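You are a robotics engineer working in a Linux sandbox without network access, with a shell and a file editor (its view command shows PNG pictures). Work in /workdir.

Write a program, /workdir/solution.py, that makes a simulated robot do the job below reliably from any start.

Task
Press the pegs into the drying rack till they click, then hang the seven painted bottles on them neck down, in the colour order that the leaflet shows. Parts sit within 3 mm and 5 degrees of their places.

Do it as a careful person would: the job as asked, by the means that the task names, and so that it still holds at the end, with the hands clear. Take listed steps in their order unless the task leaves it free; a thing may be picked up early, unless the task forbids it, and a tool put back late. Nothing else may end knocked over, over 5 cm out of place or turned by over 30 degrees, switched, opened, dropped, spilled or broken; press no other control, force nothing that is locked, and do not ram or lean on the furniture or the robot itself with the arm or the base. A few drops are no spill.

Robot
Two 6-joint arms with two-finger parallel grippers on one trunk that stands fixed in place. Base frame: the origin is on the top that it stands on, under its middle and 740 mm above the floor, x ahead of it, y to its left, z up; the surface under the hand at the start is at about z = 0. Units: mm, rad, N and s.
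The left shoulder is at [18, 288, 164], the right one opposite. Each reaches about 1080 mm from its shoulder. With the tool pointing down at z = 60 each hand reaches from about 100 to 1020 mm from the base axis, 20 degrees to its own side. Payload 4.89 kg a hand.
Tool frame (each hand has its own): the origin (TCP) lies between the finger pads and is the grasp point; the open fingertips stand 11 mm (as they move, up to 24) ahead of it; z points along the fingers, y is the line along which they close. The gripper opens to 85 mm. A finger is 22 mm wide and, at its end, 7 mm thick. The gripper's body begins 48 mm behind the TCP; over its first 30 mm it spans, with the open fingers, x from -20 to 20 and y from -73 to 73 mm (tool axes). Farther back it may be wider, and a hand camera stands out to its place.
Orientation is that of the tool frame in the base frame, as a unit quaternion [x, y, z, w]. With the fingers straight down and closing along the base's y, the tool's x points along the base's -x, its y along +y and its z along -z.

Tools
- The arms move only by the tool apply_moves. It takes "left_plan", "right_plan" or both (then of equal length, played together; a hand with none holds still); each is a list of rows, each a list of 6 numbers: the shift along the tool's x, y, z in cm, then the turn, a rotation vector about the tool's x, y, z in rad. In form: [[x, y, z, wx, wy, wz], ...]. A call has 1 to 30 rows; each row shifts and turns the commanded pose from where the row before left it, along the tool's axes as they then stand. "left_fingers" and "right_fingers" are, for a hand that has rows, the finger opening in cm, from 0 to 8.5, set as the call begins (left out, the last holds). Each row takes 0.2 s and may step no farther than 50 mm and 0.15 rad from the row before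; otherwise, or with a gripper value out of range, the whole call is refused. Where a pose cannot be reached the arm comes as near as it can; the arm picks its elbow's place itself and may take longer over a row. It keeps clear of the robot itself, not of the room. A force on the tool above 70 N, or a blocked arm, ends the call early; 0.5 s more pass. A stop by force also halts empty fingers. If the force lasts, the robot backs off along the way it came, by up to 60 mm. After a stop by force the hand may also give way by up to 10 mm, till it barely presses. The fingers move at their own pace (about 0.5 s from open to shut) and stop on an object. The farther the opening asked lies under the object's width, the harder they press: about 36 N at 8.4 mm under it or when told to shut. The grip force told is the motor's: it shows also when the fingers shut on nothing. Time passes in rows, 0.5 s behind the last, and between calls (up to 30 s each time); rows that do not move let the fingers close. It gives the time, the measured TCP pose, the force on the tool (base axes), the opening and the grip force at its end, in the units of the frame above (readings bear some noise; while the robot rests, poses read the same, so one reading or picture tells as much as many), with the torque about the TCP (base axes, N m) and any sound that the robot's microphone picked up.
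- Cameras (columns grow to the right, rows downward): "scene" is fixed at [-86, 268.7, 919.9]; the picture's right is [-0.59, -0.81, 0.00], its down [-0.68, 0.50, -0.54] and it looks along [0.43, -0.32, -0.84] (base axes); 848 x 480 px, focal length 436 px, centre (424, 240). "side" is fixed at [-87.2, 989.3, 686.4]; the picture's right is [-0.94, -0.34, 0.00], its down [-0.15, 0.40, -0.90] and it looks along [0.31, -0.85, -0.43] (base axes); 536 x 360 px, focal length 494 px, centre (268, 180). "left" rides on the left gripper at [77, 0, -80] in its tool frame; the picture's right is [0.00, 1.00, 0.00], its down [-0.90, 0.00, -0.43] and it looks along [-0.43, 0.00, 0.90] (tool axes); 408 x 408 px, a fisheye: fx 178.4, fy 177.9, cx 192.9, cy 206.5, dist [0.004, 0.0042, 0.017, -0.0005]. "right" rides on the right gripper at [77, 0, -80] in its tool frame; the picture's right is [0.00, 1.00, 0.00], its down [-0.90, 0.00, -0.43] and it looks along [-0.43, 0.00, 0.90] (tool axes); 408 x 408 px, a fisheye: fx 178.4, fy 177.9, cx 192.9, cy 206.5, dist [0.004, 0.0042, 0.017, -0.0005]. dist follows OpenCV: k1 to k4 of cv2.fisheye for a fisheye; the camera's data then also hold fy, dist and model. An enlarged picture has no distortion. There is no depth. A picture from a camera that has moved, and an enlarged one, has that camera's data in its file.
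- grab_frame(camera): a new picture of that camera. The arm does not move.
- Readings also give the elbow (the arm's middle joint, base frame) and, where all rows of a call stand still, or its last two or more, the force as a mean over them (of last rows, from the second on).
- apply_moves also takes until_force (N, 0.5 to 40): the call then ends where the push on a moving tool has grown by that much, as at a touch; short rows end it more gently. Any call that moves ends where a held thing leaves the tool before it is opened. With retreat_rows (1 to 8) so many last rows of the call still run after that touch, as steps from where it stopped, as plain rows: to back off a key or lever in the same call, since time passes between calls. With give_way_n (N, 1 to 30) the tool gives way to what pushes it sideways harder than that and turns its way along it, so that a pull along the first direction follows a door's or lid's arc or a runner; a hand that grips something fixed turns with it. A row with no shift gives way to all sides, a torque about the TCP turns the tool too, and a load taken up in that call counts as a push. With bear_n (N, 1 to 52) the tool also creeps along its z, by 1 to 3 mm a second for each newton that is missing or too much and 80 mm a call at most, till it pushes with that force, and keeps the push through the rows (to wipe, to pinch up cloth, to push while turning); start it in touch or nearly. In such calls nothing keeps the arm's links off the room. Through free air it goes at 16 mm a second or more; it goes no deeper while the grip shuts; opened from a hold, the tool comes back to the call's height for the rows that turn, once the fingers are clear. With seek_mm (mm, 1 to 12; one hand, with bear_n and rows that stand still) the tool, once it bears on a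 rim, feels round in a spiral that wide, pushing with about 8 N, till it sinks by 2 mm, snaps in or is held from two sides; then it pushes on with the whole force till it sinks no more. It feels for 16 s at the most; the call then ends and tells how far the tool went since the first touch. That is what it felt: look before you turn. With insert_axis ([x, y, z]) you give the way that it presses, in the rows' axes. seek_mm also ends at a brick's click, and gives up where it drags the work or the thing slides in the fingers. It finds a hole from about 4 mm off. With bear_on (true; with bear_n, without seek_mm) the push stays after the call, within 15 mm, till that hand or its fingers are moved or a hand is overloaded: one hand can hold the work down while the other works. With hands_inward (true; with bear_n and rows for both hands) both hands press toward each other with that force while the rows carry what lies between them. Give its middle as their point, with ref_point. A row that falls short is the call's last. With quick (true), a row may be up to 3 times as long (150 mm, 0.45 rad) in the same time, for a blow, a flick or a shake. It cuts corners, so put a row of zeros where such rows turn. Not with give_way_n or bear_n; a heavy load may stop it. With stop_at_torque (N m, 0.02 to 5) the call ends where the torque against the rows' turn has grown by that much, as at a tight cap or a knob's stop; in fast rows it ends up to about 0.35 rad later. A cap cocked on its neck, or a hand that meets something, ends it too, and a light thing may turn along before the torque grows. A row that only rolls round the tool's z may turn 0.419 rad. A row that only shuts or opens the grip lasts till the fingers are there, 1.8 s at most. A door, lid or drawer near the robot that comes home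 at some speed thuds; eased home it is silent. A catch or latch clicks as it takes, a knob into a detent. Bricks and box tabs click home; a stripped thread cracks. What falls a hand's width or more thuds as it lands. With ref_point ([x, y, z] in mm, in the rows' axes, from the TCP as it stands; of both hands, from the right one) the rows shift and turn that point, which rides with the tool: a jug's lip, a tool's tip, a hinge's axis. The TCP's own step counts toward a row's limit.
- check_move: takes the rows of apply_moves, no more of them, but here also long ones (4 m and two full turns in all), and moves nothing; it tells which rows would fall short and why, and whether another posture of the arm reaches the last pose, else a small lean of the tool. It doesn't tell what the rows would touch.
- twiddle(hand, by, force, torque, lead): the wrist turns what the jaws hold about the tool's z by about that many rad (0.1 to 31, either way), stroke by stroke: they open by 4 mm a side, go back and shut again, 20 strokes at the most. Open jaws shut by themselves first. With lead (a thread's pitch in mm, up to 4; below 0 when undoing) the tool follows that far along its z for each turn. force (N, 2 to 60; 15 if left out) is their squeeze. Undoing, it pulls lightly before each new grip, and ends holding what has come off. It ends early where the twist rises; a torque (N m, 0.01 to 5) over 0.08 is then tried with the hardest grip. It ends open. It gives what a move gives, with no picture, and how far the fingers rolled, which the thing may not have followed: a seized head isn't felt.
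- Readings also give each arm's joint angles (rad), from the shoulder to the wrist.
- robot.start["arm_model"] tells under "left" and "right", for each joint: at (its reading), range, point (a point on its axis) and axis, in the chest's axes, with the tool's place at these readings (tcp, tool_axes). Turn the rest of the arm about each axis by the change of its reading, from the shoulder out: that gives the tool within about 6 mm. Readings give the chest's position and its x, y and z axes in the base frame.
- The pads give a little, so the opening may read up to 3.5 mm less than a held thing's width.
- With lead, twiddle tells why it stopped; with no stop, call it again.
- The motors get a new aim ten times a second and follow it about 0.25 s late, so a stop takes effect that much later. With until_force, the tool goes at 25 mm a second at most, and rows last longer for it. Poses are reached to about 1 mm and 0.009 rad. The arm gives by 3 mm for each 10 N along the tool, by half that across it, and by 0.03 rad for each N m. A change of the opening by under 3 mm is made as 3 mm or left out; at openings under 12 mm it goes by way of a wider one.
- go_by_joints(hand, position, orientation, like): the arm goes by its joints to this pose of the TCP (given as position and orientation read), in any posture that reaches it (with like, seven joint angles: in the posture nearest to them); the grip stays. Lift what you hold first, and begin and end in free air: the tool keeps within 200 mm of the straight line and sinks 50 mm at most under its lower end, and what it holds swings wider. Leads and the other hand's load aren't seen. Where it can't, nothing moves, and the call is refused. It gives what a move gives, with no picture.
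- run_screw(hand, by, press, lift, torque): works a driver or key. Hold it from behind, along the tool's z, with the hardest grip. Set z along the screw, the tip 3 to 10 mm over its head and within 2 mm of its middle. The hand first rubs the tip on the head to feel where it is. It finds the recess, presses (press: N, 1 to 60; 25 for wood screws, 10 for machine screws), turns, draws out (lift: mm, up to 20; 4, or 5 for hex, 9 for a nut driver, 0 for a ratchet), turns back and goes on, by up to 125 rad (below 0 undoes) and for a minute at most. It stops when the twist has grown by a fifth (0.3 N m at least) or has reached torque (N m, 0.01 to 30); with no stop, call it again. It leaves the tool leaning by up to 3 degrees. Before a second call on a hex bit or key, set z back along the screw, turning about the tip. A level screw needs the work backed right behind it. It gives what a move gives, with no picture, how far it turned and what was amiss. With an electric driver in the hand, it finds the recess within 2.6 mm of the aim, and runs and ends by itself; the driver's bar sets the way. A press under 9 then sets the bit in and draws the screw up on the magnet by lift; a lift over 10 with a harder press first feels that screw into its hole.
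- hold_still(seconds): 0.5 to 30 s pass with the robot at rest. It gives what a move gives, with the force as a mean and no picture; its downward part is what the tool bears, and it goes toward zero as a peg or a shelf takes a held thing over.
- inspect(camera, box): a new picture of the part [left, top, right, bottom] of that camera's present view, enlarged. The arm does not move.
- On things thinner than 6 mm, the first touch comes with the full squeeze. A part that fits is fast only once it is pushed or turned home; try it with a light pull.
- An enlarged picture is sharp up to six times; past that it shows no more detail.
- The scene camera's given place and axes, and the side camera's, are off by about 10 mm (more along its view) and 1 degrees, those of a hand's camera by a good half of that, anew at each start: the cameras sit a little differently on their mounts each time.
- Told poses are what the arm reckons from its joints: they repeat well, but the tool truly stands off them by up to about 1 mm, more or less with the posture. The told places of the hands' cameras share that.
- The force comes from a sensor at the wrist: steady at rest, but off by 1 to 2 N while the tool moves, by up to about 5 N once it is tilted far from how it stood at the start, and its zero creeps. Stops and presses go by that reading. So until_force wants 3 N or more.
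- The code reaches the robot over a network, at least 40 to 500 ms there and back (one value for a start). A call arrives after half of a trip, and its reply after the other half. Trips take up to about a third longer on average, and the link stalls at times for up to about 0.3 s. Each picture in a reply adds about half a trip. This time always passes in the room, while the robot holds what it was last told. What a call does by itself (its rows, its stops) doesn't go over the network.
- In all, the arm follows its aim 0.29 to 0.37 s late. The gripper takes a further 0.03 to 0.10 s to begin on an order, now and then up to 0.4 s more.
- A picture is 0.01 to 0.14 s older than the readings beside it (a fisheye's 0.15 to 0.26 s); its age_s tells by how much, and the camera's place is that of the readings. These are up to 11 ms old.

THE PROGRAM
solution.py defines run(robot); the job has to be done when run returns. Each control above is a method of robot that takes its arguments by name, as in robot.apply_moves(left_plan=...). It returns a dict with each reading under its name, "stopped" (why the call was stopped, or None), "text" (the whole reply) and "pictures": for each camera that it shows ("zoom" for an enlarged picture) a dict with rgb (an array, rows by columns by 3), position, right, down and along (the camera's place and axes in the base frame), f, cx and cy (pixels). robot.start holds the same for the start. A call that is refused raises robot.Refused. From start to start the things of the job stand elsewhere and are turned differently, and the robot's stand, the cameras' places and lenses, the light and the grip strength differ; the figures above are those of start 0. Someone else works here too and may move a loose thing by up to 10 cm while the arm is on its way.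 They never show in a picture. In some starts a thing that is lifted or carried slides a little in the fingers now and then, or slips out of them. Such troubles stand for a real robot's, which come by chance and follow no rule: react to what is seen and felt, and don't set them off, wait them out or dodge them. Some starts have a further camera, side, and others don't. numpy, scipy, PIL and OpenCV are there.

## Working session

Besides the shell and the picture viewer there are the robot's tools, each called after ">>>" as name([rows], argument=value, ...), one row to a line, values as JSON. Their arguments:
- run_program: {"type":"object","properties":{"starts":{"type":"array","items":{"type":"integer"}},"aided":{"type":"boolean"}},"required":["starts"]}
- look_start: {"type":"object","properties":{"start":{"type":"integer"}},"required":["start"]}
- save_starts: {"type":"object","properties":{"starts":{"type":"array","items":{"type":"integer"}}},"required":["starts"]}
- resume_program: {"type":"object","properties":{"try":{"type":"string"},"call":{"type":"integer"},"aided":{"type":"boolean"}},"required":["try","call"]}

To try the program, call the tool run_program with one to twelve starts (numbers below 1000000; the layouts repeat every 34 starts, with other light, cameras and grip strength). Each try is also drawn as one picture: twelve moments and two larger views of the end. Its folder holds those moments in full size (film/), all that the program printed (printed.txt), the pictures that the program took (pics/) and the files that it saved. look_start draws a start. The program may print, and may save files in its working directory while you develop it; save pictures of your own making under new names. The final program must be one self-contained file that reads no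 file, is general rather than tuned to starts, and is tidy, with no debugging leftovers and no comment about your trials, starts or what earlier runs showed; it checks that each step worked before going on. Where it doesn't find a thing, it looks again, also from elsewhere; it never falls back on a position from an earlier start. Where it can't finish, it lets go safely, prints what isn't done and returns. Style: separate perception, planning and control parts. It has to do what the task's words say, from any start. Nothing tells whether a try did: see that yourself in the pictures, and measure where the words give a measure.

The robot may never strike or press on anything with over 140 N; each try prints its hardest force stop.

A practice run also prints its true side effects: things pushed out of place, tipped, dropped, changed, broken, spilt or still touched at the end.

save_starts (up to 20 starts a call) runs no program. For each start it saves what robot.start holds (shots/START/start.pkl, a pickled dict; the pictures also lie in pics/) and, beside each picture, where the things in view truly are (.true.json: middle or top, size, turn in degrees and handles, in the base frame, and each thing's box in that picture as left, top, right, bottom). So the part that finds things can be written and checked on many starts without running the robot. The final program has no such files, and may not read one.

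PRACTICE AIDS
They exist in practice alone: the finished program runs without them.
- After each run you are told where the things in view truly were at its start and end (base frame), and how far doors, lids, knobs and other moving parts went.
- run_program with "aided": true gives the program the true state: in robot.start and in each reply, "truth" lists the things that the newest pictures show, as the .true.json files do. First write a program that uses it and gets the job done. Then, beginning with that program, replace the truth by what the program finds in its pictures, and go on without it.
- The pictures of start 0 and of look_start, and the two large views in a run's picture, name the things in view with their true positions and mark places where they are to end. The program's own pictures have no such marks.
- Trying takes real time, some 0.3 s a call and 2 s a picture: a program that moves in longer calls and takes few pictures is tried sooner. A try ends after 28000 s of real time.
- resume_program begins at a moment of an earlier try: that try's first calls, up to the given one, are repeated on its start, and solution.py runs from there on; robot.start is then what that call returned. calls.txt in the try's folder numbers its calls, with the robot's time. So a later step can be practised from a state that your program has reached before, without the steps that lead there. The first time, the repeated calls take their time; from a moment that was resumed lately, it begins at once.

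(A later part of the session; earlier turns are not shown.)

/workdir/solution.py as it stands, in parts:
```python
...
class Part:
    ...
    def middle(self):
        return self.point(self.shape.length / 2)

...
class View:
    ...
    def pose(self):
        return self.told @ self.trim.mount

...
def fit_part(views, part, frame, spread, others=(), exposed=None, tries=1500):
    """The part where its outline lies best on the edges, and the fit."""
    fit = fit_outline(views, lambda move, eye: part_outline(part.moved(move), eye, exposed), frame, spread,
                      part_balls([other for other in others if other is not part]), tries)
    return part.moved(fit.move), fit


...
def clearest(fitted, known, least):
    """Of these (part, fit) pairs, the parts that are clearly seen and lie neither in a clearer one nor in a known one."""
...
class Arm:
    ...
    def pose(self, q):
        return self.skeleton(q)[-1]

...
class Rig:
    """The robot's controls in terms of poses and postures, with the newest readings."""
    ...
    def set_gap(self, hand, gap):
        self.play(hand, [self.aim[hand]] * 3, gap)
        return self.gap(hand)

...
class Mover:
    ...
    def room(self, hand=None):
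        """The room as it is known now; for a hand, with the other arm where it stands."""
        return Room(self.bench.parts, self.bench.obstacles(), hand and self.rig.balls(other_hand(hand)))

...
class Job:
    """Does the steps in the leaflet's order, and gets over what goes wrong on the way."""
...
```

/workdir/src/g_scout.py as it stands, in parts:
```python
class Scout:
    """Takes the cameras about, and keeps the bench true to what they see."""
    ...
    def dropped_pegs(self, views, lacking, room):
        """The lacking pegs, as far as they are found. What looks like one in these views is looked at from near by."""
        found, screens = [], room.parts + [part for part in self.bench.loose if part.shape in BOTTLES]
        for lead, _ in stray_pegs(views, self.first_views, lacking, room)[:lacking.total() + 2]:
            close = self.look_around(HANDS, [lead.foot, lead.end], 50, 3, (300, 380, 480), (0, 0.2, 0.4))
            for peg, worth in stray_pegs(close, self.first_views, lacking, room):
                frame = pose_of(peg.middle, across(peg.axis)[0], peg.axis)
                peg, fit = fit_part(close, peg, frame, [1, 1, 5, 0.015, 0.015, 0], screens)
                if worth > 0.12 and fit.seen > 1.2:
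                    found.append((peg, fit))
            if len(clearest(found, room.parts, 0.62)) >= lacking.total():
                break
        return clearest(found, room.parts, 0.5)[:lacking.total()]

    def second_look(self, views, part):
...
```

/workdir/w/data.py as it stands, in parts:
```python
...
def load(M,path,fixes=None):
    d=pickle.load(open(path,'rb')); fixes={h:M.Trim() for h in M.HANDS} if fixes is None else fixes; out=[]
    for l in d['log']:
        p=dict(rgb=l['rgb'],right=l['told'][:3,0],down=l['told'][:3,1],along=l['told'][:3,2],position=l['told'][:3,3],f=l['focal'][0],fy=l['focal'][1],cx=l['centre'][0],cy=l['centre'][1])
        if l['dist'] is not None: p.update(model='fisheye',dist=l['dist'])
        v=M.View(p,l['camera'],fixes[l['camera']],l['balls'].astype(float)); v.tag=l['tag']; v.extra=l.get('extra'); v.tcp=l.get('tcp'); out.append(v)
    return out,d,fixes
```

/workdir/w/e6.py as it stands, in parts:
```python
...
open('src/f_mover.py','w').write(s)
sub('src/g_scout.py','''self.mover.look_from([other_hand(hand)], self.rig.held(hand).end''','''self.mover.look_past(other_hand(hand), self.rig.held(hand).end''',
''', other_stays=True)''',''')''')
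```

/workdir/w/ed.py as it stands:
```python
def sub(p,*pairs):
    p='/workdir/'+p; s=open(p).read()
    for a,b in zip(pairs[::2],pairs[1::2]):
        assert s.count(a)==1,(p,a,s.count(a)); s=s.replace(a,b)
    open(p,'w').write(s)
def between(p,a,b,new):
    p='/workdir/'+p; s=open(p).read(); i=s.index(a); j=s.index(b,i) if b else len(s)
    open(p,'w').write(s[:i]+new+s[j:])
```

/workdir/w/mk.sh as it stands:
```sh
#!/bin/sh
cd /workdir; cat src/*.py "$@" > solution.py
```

```bash
cd /workdir; cat w/drop.py; echo ------; cat w/force.py; echo ------; cat w/dev.py; echo -----; cat w/drops.py; echo ----; cat w/q61.py
```

```text
def _work(self):
    rig, bench, handler = self.rig, self.bench, self.handler
    rnd = np.random.default_rng(int(abs(rig.state["left_position"][0] * 1000 + rig.state["right_position"][1] * 77)))
    self.scout.survey()
    keep = rnd.integers(1, 4)
    while len(bench.clicked) < keep:
        try:
            for index in bench.pegs.keys() - bench.clicked: handler.press_peg(index)
            if len(bench.clicked) < keep: self.advance()
        except Trouble as t:
            print("0 setback", t); self.stale |= isinstance(t, (Dropped, Moved)); keep -= 1
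    class Cut(Exception): pass
    follow = rig.follow
    def cut(hand, way, gap=None, pace=1.0):
        if rig.load[hand] is None: return follow(hand, way, gap, pace)
        dense = np.concatenate([np.linspace(a, b, 30)[1:] for a, b in zip(way, way[1:])])
        k = int(rnd.uniform(0.05, 0.9) ** 0.7 * (len(dense) - 3)) + 1
        follow(hand, np.r_[[way[0]], dense[:k]], gap, pace)
        follow(hand, dense[k - 1:k + max(3, len(dense) // 6)], 22, pace)
        print("0 dropped at", rig.pose(hand)[:3, 3]); rig.load[hand] = None
        raise Cut
    fake = {}
    for _ in range(4):
        try:
            bench.pegs.update(fake); index, errand = self.next_errand()
            for i in fake: del bench.pegs[i]
            handler.take(errand.part, errand.pick)
            rig.follow = cut
            handler.carry_to(errand.pick.hand, bench.seated_peg(index), MOUNTING_PLAYS)
        except Cut:
            fake[index] = bench.seated_peg(index)
        except Trouble as t:
            print("0 setback", t)
            for i in fake: bench.pegs.pop(i, None)
        rig.follow = follow
    print("0 MARK", rig.state["time"])
    self.clear_hands()
    self.scout.look_at_rack()
    self.mover.guard_shoulders()
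    for _ in range(3):
        self.scout.overview()
Job.work = _work
------


_sg = side_grips
side_grips = lambda s: [replace(g, cost=g.cost - 5000 * (g.height == 16 and g.load.axis[0] < 0)) for g in _sg(s)]
_mg = mounting_grips
mounting_grips = lambda s: [replace(g, cost=g.cost - 700 * (s is MINI and -0.6 < g.load.axis[0] < -0.4)) for g in _mg(s)]
_pp, _did = Handler.plant_peg, []
def plant_peg(self, hand, index):
    k = len(self.bench.pegs)
    if k in (1, 5) and k not in _did:
        _did.append(k); rig = self.rig
        start = rig.aim[hand][:3, 3].copy()
        self.carry_to(hand, self.bench.seated_peg(index), MOUNTING_PLAYS)
        back = (start - rig.aim[hand][:3, 3]) * [1, 1, 0] * (0.6 if k == 1 else 0.3)
        rig.slide(hand, shifted(rig.aim[hand], back) @ pose_from_vector([0, 0, 0, 0, 0.06 * (k == 1) + 0.01, 0]))
        rig.set_gap(hand, 25); rig.set_gap(hand, 0); self.mover.check()
    return _pp(self, hand, index)
Handler.plant_peg = plant_peg
_ph = Scout.post_helper
def post_helper(s, h):
    r = _ph(s, h); o = other_hand(h); line = unit(s.rig.held(h).end - (s.rig.pose(o) @ s.rig.mount(o))[:3, 3])
    print('0 helper', r, 'across %.2f' % abs(line @ s.rig.pose(h)[:3, 1])); return r
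Scout.post_helper = post_helper
------


# ---- development logging ----
import pickle,contextlib,traceback,sys,time
_run=run
def run(robot):
    LOG=[]; J=[]; np.set_printoptions(suppress=True,precision=1,linewidth=250)
    def T(): return round(J[0].rig.state['time'])
    ji=Job.__init__
    def init(s,r): ji(s,r); J.append(s)
    Job.__init__=init
    vo=Rig.view_of
    def view_of(s,pic,cam):
        v=vo(s,pic,cam); f=sys._getframe(); names=[]
        while f: names.append(f.f_code.co_name); f=f.f_back
        tag=[n for n in names if n in('overview','trim_cameras','read_leaflet','second_look','confirm','measure_load','sight_place','look_at_rack')]
        tag={'overview':'tile','trim_cameras':'cal','measure_load':'load'}.get(tag[0],tag[0]) if tag else ''
        LOG.append(dict(tag=tag,camera=cam,rgb=v.rgb,told=v.told,focal=v.focal,centre=v.centre,dist=v.dist,balls=v.balls.astype(np.float32),tcp=s.pose(cam),tcps={h:s.pose(h) for h in HANDS},time=s.state['time'],gap=s.gap(cam),
            held={h:(p.shape.name,p.foot,p.axis) for h in HANDS if s.load[h] is not None for p in [s.held(h)]},
            parts=[(p.shape.name,p.foot,p.axis,p.colour) for p in J[0].bench.parts],truth=s.last_truth))
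        return v
    Rig.view_of=view_of; Rig.last_truth=None
    class R:
        def __getattr__(s,k):
            f=getattr(robot,k)
            if k not in('inspect','grab_frame'): return f
            def g(**a):
                r=f(**a); Rig.last_truth=r.get('truth'); return r
            return g
    def near(p):
        ts=[t for t in Rig.last_truth or [] if t['name']==p.shape.name]
        if not ts: return ''
        t=min(ts,key=lambda t:norm(t['centre']-p.middle)); return f" err {p.middle-t['centre']} tilt {np.degrees(angle_between(p.axis,Z)):.1f}/{t['tilt']}"
    def wrap(owner,name,say):
        f=owner[name] if isinstance(owner,dict) else getattr(owner,name)
        def g(*a,**k):
            r=f(*a,**k); m=say(r,*a,**k)
            if m: print(T(),name,m)
            return r
        owner.__setitem__(name,g) if isinstance(owner,dict) else setattr(owner,name,g)
    G=globals(); last={}
    wrap(G,'refit',lambda r,*a,**k:last.update(fit=r[1]))
    wrap(G,'fit_outline',lambda r,*a,**k:last.update(out=r))
    cs=lambda f:f'c{f.clarity:.2f}/{f.seen:.1f}'
    wrap(G,'calibrate',lambda r,*a:f'{r[0][:3,3]} {np.degrees(np.arctan2(r[0][1,0],r[0][0,0])):.2f} {r[1]}')
    wrap(G,'fit_load',lambda r,V,p,t:f'{len(V)} {cs(r[1])} foot {(r[0].foot-p.foot)@t[:3,:3]} end {(r[0].end-p.end)@t[:3,:3]}'+near(r[0]))
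    wrap(Scout,'search',lambda r,s,*a:f'{s.bench.order} missing {[(k[0].name,k[1]) for k in s.bench.missing()]} '+str([(str(p),p.middle.round().tolist(),'L'*int(p.lying)) for p in s.bench.loose if p.shape in BOTTLES or p.lying]))
    wrap(Scout,'confirm',lambda r,s,h,p:f'{cs(last["fit"])} {r.middle-p.middle}'+near(r))
    wrap(Scout,'sight_place',lambda r,s,h,i,*a:f'{a} {cs(last["out"])} {r@s.rig.pose(h)[:3,:3]}')
    wrap(Scout,'hanging_at',lambda r,s,V,i:f'{i} {cs(last["fit"])} '+(f'{r} {r.middle-s.bench.hung_bottle(i).middle}'+near(r) if r else 'none'))
    wrap(Job,'next_errand',lambda r,s:f'==== {r[0]} {r[1].part} {r[1].part.middle.round()} {r[1].pick.hand} {r[1].pick.grip.height:.0f} {r[1].pick.grip.load.axis} > {r[1].mount.hand} {r[1].mount.grip.load.axis}')
    wrap(Rig,'feel',lambda r,s,h,g,f,**k:f'short {(g[:3,3]-s.pose(h)[:3,3])@g[:3,:3]} F {s.force(h)} rot {1000*step_between(s.pose(h),g)[3:]}' if r else '')
    wrap(Rig,'press',lambda r,s,h,*a:f'{r} z {s.pose(h)[2,3]-24:.1f} F {s.force(h)}')
    wrap(Rig,'weigh',lambda r,s,h:f'{r:.1f}')
    wrap(Rig,'would_reach',lambda r,s,h,w:'' if r else f'NO {h} {np.round(w[-1],2).tolist()}')
    wrap(G,'rack_move',lambda r,V,rack,c:f'{cs(last["out"])} '+('none' if r is None else f'{(r@rack)[:3,3]} by {(r@rack-rack)[:3,3]}'))
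    wrap(Handler,'set_down',lambda r,s,h:'done')
    with open('out.txt','w',buffering=1) as f, contextlib.redirect_stdout(f):
        try: _run(R())
        except Exception: traceback.print_exc(file=f)
        print('END',T())
    B=J[0].bench
    pickle.dump(dict(log=LOG,rack=B.rack,plan=B.plan,slots=B.slots,order=B.order,trims={h:(t.mount,t.tint) for h,t in J[0].rig.trims.items()}),open('log.pkl','wb'))
    print('\n'.join(l[:160] for l in open('out.txt').read().split('\n') if l and not l[0].isdigit())[-900:])
-----
from ds2 import *
STARTS=[2072,2041,2043,2046,2049,2051,2054,2056,2059,2063,2066,2070]
def case(M,s):
    run=f'025_start{s}'; V,d,fx=get2(M,run)
    mark=float([l for l in open(f'/workdir/runs/{run}/out.txt') if 'MARK' in l][0].split()[-1])
    after=[v for v in V if v.l['time']>mark]; before=[v for v in V if v.l['time']<mark and v.tag=='tile']
    tiles=[v for v in after if v.tag=='tile']; n=len(tiles)//3; sets=[tiles[:n],tiles[n:2*n],tiles[2*n:]]
    th=[]
    for v in after[::-1]:
        for t in v.l['truth'] or []:
            if not any(t['name']==u['name'] and np.linalg.norm(np.subtract(t['centre'],u['centre']))<10 for u in th): th.append(t)
    src=open('/workdir/w/task_truth.py').read(); exec(src[:src.index('class Scout')],M.__dict__)
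    P=[(M.part_of(t),t) for t in th if 'peg' in t['name']]
    B=M.Bench(rack=d['rack'],plan=d['plan'],slots=d['slots'],order=d['order']); strays=[]; inholder=[]
    for p,t in P:
        i=[i for i in range(7) if M.norm(B.seated_peg(i).middle-p.middle)<8 and not p.lying]
        if i: B.pegs[i[0]]=B.seated_peg(i[0])
        elif M.norm(B.slots-p.foot).min()<8 and p.axis[2]>0.99: inholder.append(p)
        else: p.t=t; strays.append(p)
    bottles=[M.part_of(t) for t in th if 'bottle' in t['name'] and M.part_of(t)]
    feet=[(M.pose_of([18,y,0],M.X,M.Z),np.array([60,60,200])) for y in (288,-288)]
    room=M.Room(inholder+B.mounted,B.fixtures()+feet)
    return dict(sets=sets,rackviews=[v for v in after if v.tag=='look_at_rack'],before=before,B=B,strays=strays,room=room,bottles=bottles,inholder=inholder)
def same(M,a,b): return a.shape is b.shape and M.norm(a.middle-b.middle)<12 and abs(a.axis@b.axis)>0.98
----
from drops import *
import sys
M=build()
for s in map(int,sys.argv[1:]):
    c=case(M,s); t=time.time(); out=[]
    for k,views in enumerate([c['sets'][1],c['rackviews']]):
        f=M.stray_pegs(views,c['before'],M.Counter(p.shape for p in c['strays']),c['room']); row=[]
        for peg,w in f[:6]:
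            near=M.views_of(views,peg.point(np.linspace(0,peg.shape.length,5)))
            p2,fit=M.fit_part(near,peg,M.pose_of(peg.middle,M.across(peg.axis)[0],peg.axis),[1,1,5,0.015,0.015,0],c['room'].parts+c['bottles'])
            e=min(M.norm(p2.middle-q.middle) for q in c['strays'])
            row.append(f'{w:.2f} c{fit.clarity:.2f}/{fit.seen:.1f} '+(f'e{e:.0f}' if e<50 else 'GHOST'))
        print(s,k,round(time.time()-t),' | '.join(row),flush=True)
```

```bash
cd /workdir; cat src/e_control.py src/f_mover.py
```

```text
# ======================================================================================
# Control: moves, grips and pictures
# ======================================================================================

class Dropped(Trouble):
    """What a hand held has left it."""


class Blocked(Trouble):
    """An arm finds no way to where it is wanted."""

    weight = 1


class Moved(Trouble):
    """Something is not where it was seen before."""


class Lacking(Moved):
    """A wanted part is not found, or no hand can get at it."""

    weight = 8


def other_hand(hand):
    return HANDS[1 - HANDS.index(hand)]


def eased_shares(length):
    """Shares of a move that is so many full rows long, reached row by row with a soft start and end."""
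    count = 1
    while True:
        index = np.arange(count)
        speed = np.minimum(np.minimum(0.35 * (index + 1), 0.09 * (count - index) ** 1.7), 1)
        if speed.sum() >= length:
            return np.cumsum(speed) / speed.sum()
        count += 1


class Rig:
    """The robot's controls in terms of poses and postures, with the newest readings."""

    ROW_SHIFT, ROW_TURN, ROW_JOINT, MOST_ROWS = 44.0, 0.135, 0.16, 30

    def __init__(self, robot):
        self.robot, self.state = robot, robot.start
        chest = np.array(self.state["chest position"])
        self.arms = {hand: Arm(self.state["arm_model"][hand], chest) for hand in HANDS}
        self.aim = {hand: self.pose(hand) for hand in HANDS}
        self.load = {hand: None for hand in HANDS}
        self.trims = {hand: Trim() for hand in HANDS}
        self.lens = {hand: View(self.state["pictures"][hand], hand, Trim(), NO_BALLS) for hand in HANDS}
        self.told_mount = {hand: np.linalg.inv(self.pose(hand)) @ self.lens[hand].told for hand in HANDS}

    def pose(self, hand):
        pose = np.eye(4)
        pose[:3, :3] = Rotation.from_quat(self.state[hand + "_orientation"]).as_matrix()
        pose[:3, 3] = self.state[hand + "_position"]
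        return pose

    def height_over(self, hand, pose):
        return self.pose(hand)[2, 3] - pose[2, 3]

    def joints(self, hand):
        return np.array(self.state[hand + "_joint angles"])[Arm.MOVING]

    def gap(self, hand):
        return self.state[hand + "_finger_gap"]

    def force(self, hand):
        return np.array(self.state.get(hand + "_mean force", self.state[hand + "_wrist_force"]))

    def mount(self, hand):
        """The pose of the hand's camera in its tool frame."""
        return self.told_mount[hand] @ self.trims[hand].mount

    def bulk(self, hand, gap=None):
        """The arm as it is, or as wide as it gets when the fingers go to that opening."""
        return Bulk(self.arms[hand], np.clip(max(self.gap(hand), gap or 0), 0, 85), self.load[hand])

    def balls(self, hand):
        return self.bulk(hand).balls(self.joints(hand))

    def held(self, hand):
        """The hand's load where it is in the room."""
        return self.load[hand].moved(self.pose(hand))

    def rows(self, hand, poses):
        poses = [self.aim[hand]] + list(poses)
        return [(step_between(a, b) * [0.1, 0.1, 0.1, 1, 1, 1]).tolist() for a, b in zip(poses, poses[1:])]

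    def play(self, hand, poses, gap=None, **options):
        """One call through these poses. Returns why it stopped early, or None."""
        if gap is not None:
            options[hand + "_fingers"] = float(np.clip(gap, 0, 85)) / 10
        try:
            self.state = self.robot.apply_moves(**{hand + "_plan": self.rows(hand, poses)}, **options)
        except self.robot.Refused as refusal:
            raise Blocked(f"a move was refused: {refusal}") from None
        stopped = self.state["stopped"]
        self.aim[hand] = self.pose(hand) if stopped else poses[-1]
        return stopped

    def run_along(self, hand, pose_at, length, rest, gap=None):
        """Play a move, given as a function of its share done, that is so many full rows long. After rows of rest the
        arm has settled, and its next move is reckoned from where it is measured to be."""
        pieces = int(length / (self.MOST_ROWS - 8 - rest)) + 1
        for piece in range(pieces):
            poses = [pose_at((piece + share) / pieces) for share in eased_shares(length / pieces)]
            stopped = self.play(hand, poses + poses[-1:] * (rest if piece == pieces - 1 else 0), gap)
            if stopped:
                return stopped
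        if rest:
            self.aim[hand] = self.pose(hand)
        return None

    def would_reach(self, hand, way):
        """Ask the robot whether it would go through these postures without falling short."""
        done = np.r_[0, np.cumsum(travel(way[:-1], way[1:]) + 1e-6)]
        shares = np.linspace(0, done[-1], self.MOST_ROWS + 1)[1:]
        poses = self.arms[hand].pose(np.stack([np.interp(shares, done, joint) for joint in np.transpose(way)], 1))
        try:
            return "fall short" not in self.robot.check_move(**{hand + "_plan": self.rows(hand, poses)})["text"]
        except self.robot.Refused:
            return False

    def follow(self, hand, way, gap=None, pace=1.0):
        """Go through these postures. Returns why it stopped early, or None."""
        arm = self.arms[hand]
        dense = np.concatenate([np.linspace(a, b, 40)[1:] for a, b in zip(way, way[1:])])
        dense = np.r_[[way[0]], dense]
        poses = arm.pose(dense)
        turns = Rotation.from_matrix(poses[:-1, :3, :3].transpose(0, 2, 1) @ poses[1:, :3, :3]).magnitude()
        effort = np.max([norm(np.diff(poses[:, :3, 3], axis=0)) / self.ROW_SHIFT, turns / self.ROW_TURN,
                         np.abs(np.diff(dense, axis=0)).max(1) / self.ROW_JOINT], 0) / pace + 1e-9
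        done = np.r_[0, np.cumsum(effort)]

        def pose_at(share):
            return arm.pose([np.interp(share * done[-1], done, joint) for joint in dense.T])

        return self.run_along(hand, pose_at, done[-1], 1, gap)

    def slide(self, hand, goal, speed=120.0, gap=None, rest=1):
        """Go straight to a pose, at most so many mm a second. Returns why it stopped early, or None."""
        start = self.aim[hand]
        step = step_between(start, goal)
        length = max(norm(step[:3]) / min(0.2 * speed, self.ROW_SHIFT), norm(step[3:]) / (0.7 * self.ROW_TURN))
        return self.run_along(hand, lambda share: start @ pose_from_vector(share * step), length, rest, gap)

    def feel(self, hand, goal, force, step=4.0):
        """Go slowly and straight toward a pose till the push has grown by that force. Returns why it stopped, or None."""
        start = self.aim[hand]
        way = step_between(start, goal)
        count = int(np.clip(np.ceil(norm(way[:3]) / step), 1, self.MOST_ROWS))
        return self.play(hand, [start @ pose_from_vector(way * (i + 1) / count) for i in range(count)], until_force=force)

    def press(self, hand, force, seconds):
        """Push along the fingers with that force. Tells whether something was heard to snap in."""
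        self.play(hand, [self.aim[hand]] * round(seconds / 0.2), bear_n=force)
        self.aim[hand] = backed_off(self.pose(hand), -0.3 * norm(self.force(hand)))
        return any(sound in self.state["text"].partition("heard")[2] for sound in ("snap", "click"))

    def weigh(self, hand):
        """The force with which the resting tool is pulled down."""
        self.play(hand, [self.aim[hand]] * 3)
        return -self.force(hand)[2]

    def set_gap(self, hand, gap):
        self.play(hand, [self.aim[hand]] * 3, gap)
        return self.gap(hand)

    def swing(self, hand, q):
        """Go to a posture by the joints, which may pass singular postures."""
        pose = self.arms[hand].pose(q)
        self.state = self.robot.go_by_joints(hand=hand, position=pose[:3, 3].tolist(), like=np.insert(q, 2, 0).tolist(),
                                             orientation=Rotation.from_matrix(pose[:3, :3]).as_quat().tolist())
        self.aim[hand] = self.pose(hand)

    def view_of(self, picture, camera):
        balls = np.concatenate([self.balls(hand) for hand in HANDS])
        return View(picture, camera, self.trims[camera], np.r_[balls[balls[:, 4] != LOAD, :4], TRUNK])

    def picture(self, camera):
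        return self.view_of(self.robot.grab_frame(camera=camera)["pictures"][camera], camera)

    def close_up(self, hand, points, border=10.0):
        """An enlarged picture by a hand's camera that holds these points and so many mm around them."""
        lens, camera = self.lens[hand], self.pose(hand) @ self.mount(hand)
        points = np.atleast_2d(points)
        pixels = lens.project(points, camera)
        pad = (border * lens.focal[0] / norm(points - camera[:3, 3]))[:, None]
        low, high = (pixels - pad).min(0), (pixels + pad).max(0)
        middle, half = np.clip((low + high) / 2, 50, lens.size - 50), np.clip((high - low) / 2, 22, 125)
        box = np.r_[np.maximum(middle - half, 0), np.minimum(middle + half, lens.size)].round().astype(int).tolist()
        return self.view_of(self.robot.inspect(camera=hand, box=box)["pictures"]["zoom"], hand)


class Mover:
    """Takes the arms through the room, one at a time; the other one makes way where it has to."""

    def __init__(self, rig, bench):
        self.rig, self.bench = rig, bench

    def room(self, hand=None):
        """The room as it is known now; for a hand, with the other arm where it stands."""
        return Room(self.bench.parts, self.bench.obstacles(), hand and self.rig.balls(other_hand(hand)))

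    def limit_pans(self):
        """Keep the shoulders off the parts that stand near them."""
        for hand, arm in self.rig.arms.items():
            arm.pans = free_pans(self.rig.bulk(hand), self.rig.joints(hand), self.bench.parts)

    def guard_shoulders(self):
        """While it is not known where the parts are, keep the shoulders from swinging any farther over the table."""
        for hand, arm in self.rig.arms.items():
            arm.pans = (max(min(self.rig.joints(hand)[0], 0) - 0.02, arm.pans[0]), arm.pans[1])

    def check(self, stopped=None):
        for holder, load in self.rig.load.items():
            if load is not None and self.rig.gap(holder) < 4:
                self.rig.load[holder] = None
                raise Dropped(f"the {load} has left the {holder} hand")
        if stopped:
            raise Moved(f"a move was stopped: {stopped}")

    def travel(self, hand, goal, later=(), gap=None):
        """Go to a posture if there is a free way to it and on through the later ones, and tell whether there was."""
        rig = self.rig
        for caution in (0, 25):
            way = find_way(rig.bulk(hand, gap), rig.joints(hand), goal, replace(self.room(hand), caution=caution))
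            if way is None:
                return False
            if rig.would_reach(hand, np.array([*way, *later])):
                break
        else:
            return False
        self.check(rig.follow(hand, way, gap, pace=1.0 if rig.load[hand] is None else 0.8))
        miss = step_between(rig.pose(hand), rig.arms[hand].pose(goal))
        if norm(miss[:3]) > 8 or norm(miss[3:]) > 0.04:
            rig.arms[hand].failed.append(goal)
            raise Blocked(f"the {hand} arm fell short of its goal")
        return True

    def make_way(self, hand, balls, anyway):
        """Park an arm if it stands in the way of these balls. Tells False if it finds no way to do so."""
        rig, bulk = self.rig, self.rig.bulk(hand)
        if bulk.gap_to(rig.joints(hand), balls) > 55 and not anyway:
            return True
        places = parking_postures(np.clip(rig.joints(hand)[5], -2, 2))
        places = places[slack(bulk, places, self.room(hand), PASSING) >= 0]
        worth = np.interp([bulk.gap_to(q, balls) for q in places], (-200, 45, 120), (-10000, 0, 700))
        return any(travel(rig.joints(hand), q) < 10 or self.travel(hand, q)
                   for q in places[np.argsort(travel(rig.joints(hand), places) - worth)])

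    def go(self, hand, goal, later=(), gap=None, load=None):
        """Go to a posture. The other arm also makes way for the later postures, in which the hand may get that load;
        where this arm hems it in, this one steps aside first."""
        rig, other = self.rig, other_hand(hand)
        bulk = Bulk(rig.arms[hand], rig.bulk(hand, gap).gap, load or rig.load[hand])
        passed = np.concatenate([rig.bulk(hand).balls(q) for q in np.linspace(rig.joints(hand), goal, 6)[2:]])
        working = np.concatenate([bulk.balls(q) for q in (goal, *later)])
        for anyway in (False, True):
            if not self.make_way(other, np.r_[passed, working], anyway) and anyway:
                self.make_way(hand, rig.balls(other), True)
                self.make_way(other, np.r_[passed, working], True)
            if rig.bulk(other).gap_to(rig.joints(other), working) > 10 and self.travel(hand, goal, later, gap):
                return
        rig.arms[hand].failed.append(goal)
        raise Blocked(f"there is no free way for the {hand} arm")

    def rise(self, hand, height):
        """Lift the hand straight up to that height, or as near to it as the arm reaches."""
        rig = self.rig
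        start = rig.aim[hand]
        poses = [shifted(start, up * Z) for up in np.linspace(height - start[2, 3], 0, 8, endpoint=False) if up > 0]
        for pose in poses:
            if rig.arms[hand].ease(rig.arms[hand].joints(pose)) >= 0:
                return self.check(rig.slide(hand, pose, 200, rest=0))

    def unfold(self, hand):
        """Bring an arm that stands in a posture of another kind into the elbow-up one."""
        rig = self.rig
        for goal in parking_postures(0.0)[[7, 9, 11]]:
            if rig.arms[hand].ease(rig.joints(hand)) >= 0:
                return
            way = find_way(rig.bulk(hand), rig.joints(hand), goal, self.room(hand), singular_too=True) or []
            try:
                for a, b in zip(way, way[1:]):
                    for q in np.linspace(a, b, int(travel(a, b) / 350) + 2)[1:]:
                        rig.swing(hand, q)
            except rig.robot.Refused:
                continue

    def sights(self, hands, target, distances, leans, merit, room):
        """Yields hands and free postures whose camera has the target in sight, by the merit of the sight less the way
        there. The merit is a function of the tool poses and the lines of sight."""
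        rig, options = self.rig, []
        for hand in hands:
            poses, lines = sight_poses(rig.mount(hand), target, distances, leans)
            q = rig.arms[hand].joints(poses)
            worth = merit(poses, lines) - travel(rig.joints(hand), q) + 400 * np.minimum(rig.arms[hand].ease(q), 0.25)
            options += [(worth[i], hand, q[i]) for i in np.flatnonzero((rig.arms[hand].ease(q) >= 0) & np.isfinite(worth))]
        bulks = {hand: rig.bulk(hand) for hand in hands}
        other = np.zeros((0, 5)) if room.other is None else room.other[room.other[:, 4] != LOAD]
        for _, hand, q in sorted(options, key=lambda option: -option[0]):
            balls, eye = bulks[hand].balls(q), (rig.arms[hand].pose(q) @ rig.mount(hand))[:3, 3]
            if slack(bulks[hand], q, room, PASSING)[0] >= 0 and not hidden(eye, target, np.r_[balls[balls[:, 4] < BODY], other]):
                yield hand, q

    def look_from(self, hands, target, distances, leans, merit):
        """Aim the camera of one of these hands at the target. Returns the hand, or None."""
        for hand, q in itertools.islice(self.sights(hands, target, distances, leans, merit, self.room()), 3):
            try:
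                self.go(hand, q)
                return hand
            except Blocked:
                continue
        return None

    def look_past(self, hand, target, distances, leans, merit):
        """Aim a hand's camera at the target while the other arm stays where it is. Returns the hand, or None."""
        sights = self.sights([hand], target, distances, leans, merit, replace(self.room(hand), caution=20))
        return hand if any(self.travel(hand, q) for _, q in itertools.islice(sights, 3)) else None
```

```bash
cd /workdir; cat src/a_head.py src/b_parts.py; grep -n "class Fit" -A12 src/c3_outline.py; grep -n "def fit_outline" -A62 src/c3_outline.py
```

```text
"""Press the pegs into the drying rack and hang the painted bottles on them, neck down.

Units are mm, rad, N and s. A pose is a 4 x 4 matrix in the base frame.
"""
import itertools
from collections import Counter
from dataclasses import dataclass, field, replace
from functools import cached_property, lru_cache

import cv2
import numpy as np
from scipy import ndimage, optimize
from scipy.spatial.transform import Rotation

X, Y, Z = np.eye(3)
HANDS = ("left", "right")


class Trouble(Exception):
    """A step did not work out. The weight tells how much that counts against going on."""

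    weight = 3


def unit(v):
    v = np.asarray(v, float)
    return v / np.maximum(np.linalg.norm(v, axis=-1, keepdims=True), 1e-12)


def dot(a, b):
    return np.sum(np.multiply(a, b), axis=-1)


def norm(v):
    return np.linalg.norm(v, axis=-1)


def heading(angle):
    """The level unit vector(s) at that angle from the base's x."""
    return np.stack([np.cos(angle), np.sin(angle), np.zeros_like(angle)], -1)


def pose_of(position, x, z):
    """Pose(s) from an origin, a z axis and an x axis that is made square to it."""
    position, x, z = np.broadcast_arrays(np.asarray(position, float), x, unit(z))
    x = unit(x - dot(x, z)[..., None] * z)
    pose = np.zeros(z.shape[:-1] + (4, 4))
    pose[..., :3, :] = np.stack([x, np.cross(z, x), z, position], -1)
    pose[..., 3, 3] = 1
    return pose


def pose_from_vector(vector):
    """Pose(s) from six numbers: a shift and a rotation vector."""
    vector = np.asarray(vector, float)
    pose = np.zeros(vector.shape[:-1] + (4, 4))
    pose[..., :3, :3] = Rotation.from_rotvec(vector[..., 3:]).as_matrix()
    pose[..., :3, 3], pose[..., 3, 3] = vector[..., :3], 1
    return pose


def step_between(start, end):
    """Shift and rotation vector that lead from one pose to the other, in the first one's axes."""
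    step = np.linalg.inv(start) @ end
    return np.r_[step[:3, 3], Rotation.from_matrix(step[:3, :3]).as_rotvec()]


def shifted(pose, shift):
    pose = np.array(pose)
    pose[..., :3, 3] += shift
    return pose


def place(pose, points):
    return np.asarray(points) @ pose[:3, :3].T + pose[:3, 3]


def across(axis):
    """Two unit vectors square to the axis and to each other; the first one is level."""
    first = X if abs(axis[2]) > 0.999 else np.cross(Z, axis)
    first = unit(first - dot(first, axis) * axis)
    return first, np.cross(axis, first)


def angle_between(a, b):
    return np.arccos(np.clip(dot(unit(a), unit(b)), -1, 1))


# ======================================================================================
# The things of the job
# ======================================================================================

@dataclass(frozen=True)
class Shape:
    """A body of revolution, given as (height, radius) from its foot up, and the radii of the circles on its top."""

    name: str
    profile: tuple
    rims: tuple

    @property
    def length(self):
        return self.profile[-1][0]

    @property
    def radius(self):
        return max(radius for _, radius in self.profile)

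    def radius_at(self, height):
        return np.interp(height, *zip(*self.profile))


CORDIAL = Shape("cordial bottle", ((0, 21), (1, 23), (4, 24), (72, 24), (78, 23.4), (84, 21.2), (90, 18), (96, 15),
                                   (102, 12.6), (108, 11.5), (124, 11.5), (126, 12), (129, 12), (130, 11.2)), (9, 12))
MINI = Shape("mini bottle", ((0, 17), (1, 19), (4, 20), (53, 20), (58, 19.5), (63, 18), (68, 15.6), (73, 13.2),
                             (78, 11.8), (82, 11.5), (94, 11.5), (96, 12), (99, 12), (100, 11.2)), (9, 12))
LONG_PEG = Shape("long peg", ((0, 3.5), (1.5, 5), (163.5, 5), (165, 3.5)), (3.4,))
SHORT_PEG = Shape("short peg", ((0, 3.5), (1.5, 5), (133.5, 5), (135, 3.5)), (3.4,))
BOTTLES = (CORDIAL, MINI)
PEGS = (LONG_PEG, SHORT_PEG)

RACK_SIZE, RACK_COLOUR = np.array([140.0, 300.0, 28.0]), np.array([215, 205, 186])
HOLE_RADIUS, HOLE_DEPTH = 5.5, 20.0
# The places in the rack's frame (x toward the row of three), each row from the left, with what belongs there.
HOLES = np.array([[36, y, 0] for y in (70, 0, -70)] + [[-36, y, 0] for y in (105, 35, -35, -105)], float)
PEG_FOR = (LONG_PEG,) * 3 + (SHORT_PEG,) * 4
BOTTLE_FOR = (CORDIAL,) * 3 + (MINI,) * 4
BASE_THICKNESS = 4.0
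BOARD_TOP = 9.0
HOLDER_TOP, HOLDER_FLOOR, HOLDER_WIDTH, HOLDER_PITCH = 44.0, 12.0, 32.0, 42.0
# The leaflet leans back. Its plan of the rack, drawn to a scale, lies so far up it and to the right of its middle.
LEAFLET_LEAN, LEAFLET_SIZE = 0.54, np.array([310.0, 420.0])
PLAN_SCALE, PLAN_UP, PLAN_RIGHT = 0.465, 64.5, 126.0


@dataclass(eq=False)
class Part:
    """A peg or a bottle: the middle of its foot, and the way from there to its other end."""

    shape: Shape
    foot: np.ndarray
    axis: np.ndarray
    colour: str = ""

    def point(self, height):
        return self.foot + np.multiply.outer(height, self.axis)

    @property
    def middle(self):
        return self.point(self.shape.length / 2)

    @property
    def end(self):
        return self.point(self.shape.length)

    @property
    def lying(self):
        return abs(self.axis[2]) < 0.7

    @property
    def fallen_peg(self):
        return self.lying and self.shape in PEGS

    def moved(self, pose):
        return replace(self, foot=place(pose, self.foot), axis=pose[:3, :3] @ self.axis)

    def reversed(self):
        return replace(self, foot=self.end, axis=-self.axis)

    def __str__(self):
        return f"{self.colour} {self.shape.name}".strip()


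@dataclass
class Bench:
    """What is known of the table: the poses of the rack's top and of the leaflet's plan, the floors of the holder's
    slots, the colour for each place of the rack, the loose parts, by place the pegs and bottles that are in the rack,
    the places where a peg has clicked, and those at which it is in doubt what is there."""

    rack: np.ndarray = None
    plan: np.ndarray = None
    slots: np.ndarray = None
    order: list = field(default_factory=lambda: [""] * len(HOLES))
    loose: list = field(default_factory=list)
    pegs: dict = field(default_factory=dict)
    bottles: dict = field(default_factory=dict)
    clicked: set = field(default_factory=set)
    doubtful: set = field(default_factory=set)

    @property
    def mounted(self):
        return [*self.pegs.values(), *self.bottles.values()]

    @property
    def parts(self):
        return self.loose + self.mounted

    def hole(self, index):
        return place(self.rack, HOLES[index])

    def seated_peg(self, index):
        return Part(PEG_FOR[index], self.hole(index) - HOLE_DEPTH * Z, Z)

    def hung_bottle(self, index):
        peg = self.pegs.get(index) or self.seated_peg(index)
        return Part(BOTTLE_FOR[index], peg.end + BASE_THICKNESS * peg.axis, -peg.axis, self.order[index])

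    def move_rack(self, move):
        self.rack = move @ self.rack
        for parts in (self.pegs, self.bottles):
            parts.update({index: part.moved(move) for index, part in parts.items()})

    def wanted(self):
        """How many parts of each shape and colour the rack still lacks."""
        return Counter([(shape, "") for index, shape in enumerate(PEG_FOR) if index not in self.pegs]
                       + [(shape, self.order[index]) for index, shape in enumerate(BOTTLE_FOR) if index not in self.bottles])

    def missing(self):
        """Those of the wanted parts that have not been found."""
        return self.wanted() - Counter((part.shape, part.colour) for part in self.loose)

    def fixtures(self):
        """Boxes (pose, half size) around the rack, the holder and the leaflet, as far as they are found. The leaflet's takes in the row of
        leaflets to its left, and the wall stands behind them."""
        boxes = []
        if self.rack is not None:
            boxes.append((shifted(self.rack, -RACK_SIZE[2] / 2 * Z), RACK_SIZE / 2))
        if self.slots is not None:
            along = self.slots[-1] - self.slots[0]
            boxes.append((pose_of(self.slots.mean(0) * [1, 1, 0] + HOLDER_TOP / 2 * Z, along, Z),
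                          np.array([norm(along) / 2 + 24, HOLDER_WIDTH / 2, HOLDER_TOP / 2])))
        if self.plan is not None:
            half = np.r_[LEAFLET_SIZE / 2 + [0, 600], 60]
            boxes.append((self.plan @ pose_from_vector([half[0] - PLAN_UP, PLAN_RIGHT + 600, -60, 0, 0, 0]), half))
            boxes.append((pose_of(self.plan[:3, 3] + 660 * X, X, Z), np.array([500, 3000, 3000])))
        return boxes

    def obstacles(self):
        """The fixtures; till the leaflet is found, also all the room that things on the table and the wall may take."""
        unknown = [(pose_of(x * X, X, Z), np.array([depth, 3000, height]))
                   for x, depth, height in ((510, 250, 180), (640, 150, 270), (1170, 500, 3000))]
        return self.fixtures() + (unknown if self.plan is None else [])
125:class Fit:
126-    """The move that lays an outline best on the edges, the edges' mean clarity along it, and in how many views' worth
127-    of pictures it can be seen."""
128-
129-    move: np.ndarray
130-    clarity: float = 0.0
131-    seen: float = 0.0
132-
133-
134-def fit_outline(views, outline, frame, spread, screens=NO_BALLS, tries=1500):
135-    """Find the move of a thing that lays its outline on the edges of these views.
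136-
137-    outline(move, eye) gives its points and tangents. Spread tells how far it may be shifted along and turned about each
134:def fit_outline(views, outline, frame, spread, screens=NO_BALLS, tries=1500):
135-    """Find the move of a thing that lays its outline on the edges of these views.
136-
137-    outline(move, eye) gives its points and tangents. Spread tells how far it may be shifted along and turned about each
138-    axis of the frame, as standard deviations. Screens are balls that may hide it."""
139-    spread, random = np.asarray(spread, float), np.random.default_rng(0)
140-    free = np.flatnonzero(spread)
141-
142-    def moves(vectors):
143-        full = np.zeros(vectors.shape[:-1] + (6,))
144-        full[..., free] = vectors * spread[free]
145-        return frame @ pose_from_vector(full) @ np.linalg.inv(frame)
146-
147-    def traced(vector):
148-        traces = [Trace(view, *outline(moves(vector), view.eye), screens) for view in views]
149-        return [trace for trace in traces if trace.share > 0.2], np.linalg.inv(moves(vector))
150-
151-    def clarity(vectors, reach, weights=None):
152-        each = np.concatenate([trace.clarity(moves(vectors) @ back, reach) for trace in traces], -1)
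153-        return np.average(each, -1, weights)
154-
155-    def shifts(vector):
156-        return np.concatenate([dot(trace.lines(moves(vector) @ back)[0] - pixels, normals)
157-                               for trace, (pixels, normals) in zip(traces, lines)])
158-
159-    vector = np.zeros(len(free))
160-    traces, back = traced(vector)
161-    if not traces:
162-        return Fit(np.eye(4))
163-    lines = [trace.lines(np.eye(4)) for trace in traces]
164-    scales = np.concatenate([np.full(len(trace.points), trace.scale) for trace in traces])
165-    slopes = np.array([shifts(0.01 * step) / 0.01 / scales for step in np.eye(len(free))]).T
166-    # The search starts wide on blurred edges and narrows, most in those directions in which the outline moves most.
167-    # Points that are alone in telling some direction, such as those at a peg's tip, count more.
168-    stiffness = slopes.T @ slopes / len(slopes)
169-    leverage = dot(slopes @ np.linalg.inv(stiffness + 0.03 * np.eye(len(free))), slopes)
170-    reach, finest = 0.45 * np.sqrt(np.trace(stiffness) / len(free)), 1.2 / np.median(scales)
171-    vectors = random.normal(size=(tries, len(free))) * random.uniform(0.3, 1.6, (tries, 1))
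172-    while True:
173-        worth = clarity(vectors, max(reach, finest), leverage + leverage.mean() / 2) - 0.004 * dot(vectors, vectors)
174-        best = vectors[np.argsort(-worth)[:tries // 30]]
175-        if reach < 0.7 * finest:
176-            break
177-        scatter = np.linalg.cholesky(np.linalg.inv(4 * np.eye(len(free)) + stiffness / (0.6 * reach) ** 2))
178-        vectors, reach = np.r_[best, np.repeat(best, 14, 0) + random.normal(size=(14 * len(best), len(free))) @ scatter.T], reach * 0.55
179-    vector = best[0]
180-    for reach in (4, 2.5, 2):
181-        traces, back = traced(vector)
182-        if not traces:
183-            return Fit(np.eye(4))
184-        lines = [trace.lines(np.eye(4)) for trace in traces]
185-        wanted, weight = map(np.concatenate, zip(*[trace.view.edges.nearest(*line, reach) for trace, line in zip(traces, lines)]))
186-        slopes, step = np.array([shifts(vector + 0.01 * step) / 0.01 for step in np.eye(len(free))]).T, np.zeros(len(free))
187-        for _ in range(6):
188-            trust = 0.25 * weight / (1 + ((slopes @ step - wanted) / (0.3 * reach)) ** 2)
189-            step = np.linalg.solve(slopes.T * trust @ slopes + np.eye(len(free)), slopes.T @ (trust * wanted) - vector)
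190-        vector = vector + step
191-    return Fit(moves(vector), clarity(vector, finest), sum(trace.share for trace in traces))
192-
193-
194-def fit_part(views, part, frame, spread, others=(), exposed=None, tries=1500):
195-    """The part where its outline lies best on the edges, and the fit."""
196-    fit = fit_outline(views, lambda move, eye: part_outline(part.moved(move), eye, exposed), frame, spread,
```

```bash
cd /workdir; python - <<'E'
import sys; sys.path.insert(0,'w')
from ed import *
sub('src/g_scout.py','''                peg, fit = fit_part(close, peg, frame, [1, 1, 5, 0.015, 0.015, 0], screens)
                if worth > 0.12 and fit.seen > 1.2:
                    found.append((peg, fit))
            if len(clearest(found, room.parts, 0.62)) >= lacking.total():
                break
        return clearest(found, room.parts, 0.5)[:lacking.total()]
''','''                peg, fit = fit_part(close, peg, frame, [1, 1, 8, 0.015, 0.015, 0], screens)
                if worth > 0.12 and fit.clarity > 0.5 and fit.seen > 1.2:
                    found.append((peg, replace(fit, clarity=(fit.clarity + worth) / 2)))
            if len(clearest(found, room.parts, 0.53)) >= lacking.total():
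                break
        return clearest(found, room.parts, 0)[:lacking.total()]
''')
E
cat > w/drop1.py <<'E'


_ji = Job.__init__
def _init(self, robot):
    _ji(self, robot)
    rig = self.rig
    rnd = np.random.default_rng(int(abs(rig.state["left_position"][0] * 1000 + rig.state["right_position"][1] * 77)))
    at, follow, done = int(rnd.integers(3, 7)), rig.follow, []
    def cut(hand, way, gap=None, pace=1.0):
        if rig.load[hand] is None or done or len(self.bench.clicked) < at: return follow(hand, way, gap, pace)
        done.append(1)
        dense = np.concatenate([np.linspace(a, b, 30)[1:] for a, b in zip(way, way[1:])])
        k = int(rnd.uniform(0.05, 0.9) ** 0.7 * (len(dense) - 3)) + 1
        follow(hand, np.r_[[way[0]], dense[:k]], gap, pace)
        follow(hand, dense[k - 1:k + max(3, len(dense) // 6)], 22, pace)
        print("dropped at", rig.pose(hand)[:3, 3].round(), round(rig.state["time"])); rig.set_gap(hand, 0)
    rig.follow = cut
Job.__init__ = _init
_adv = Job.advance
Job.advance = lambda self: len(self.bench.clicked) == 7 or _adv(self)
_sp = stray_pegs
def stray_pegs(views, *a):
    r = _sp(views, *a)
    ts = [t for t in Rig.last_truth or [] if 'peg' in t['name']]
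    print('0 stray', len(views), [(str(p), p.middle.round().tolist(), round(w, 2)) for p, w in r[:4]])
    return r
_dp = Scout.dropped_pegs
def _dropped(self, *a):
    r = _dp(self, *a); print('found', [(str(p), p.middle.round().tolist(), p.axis.round(2).tolist()) for p in r]); return r
Scout.dropped_pegs = _dropped
_wu = Job.wind_up
def _wind(self):
    print('RESULT pegs', len(self.bench.clicked))
Job.wind_up = _wind
E
w/mk.sh w/drop1.py w/dev.py; python -c "import ast;ast.parse(open('/workdir/solution.py').read())"
```

```text
(no output)
```

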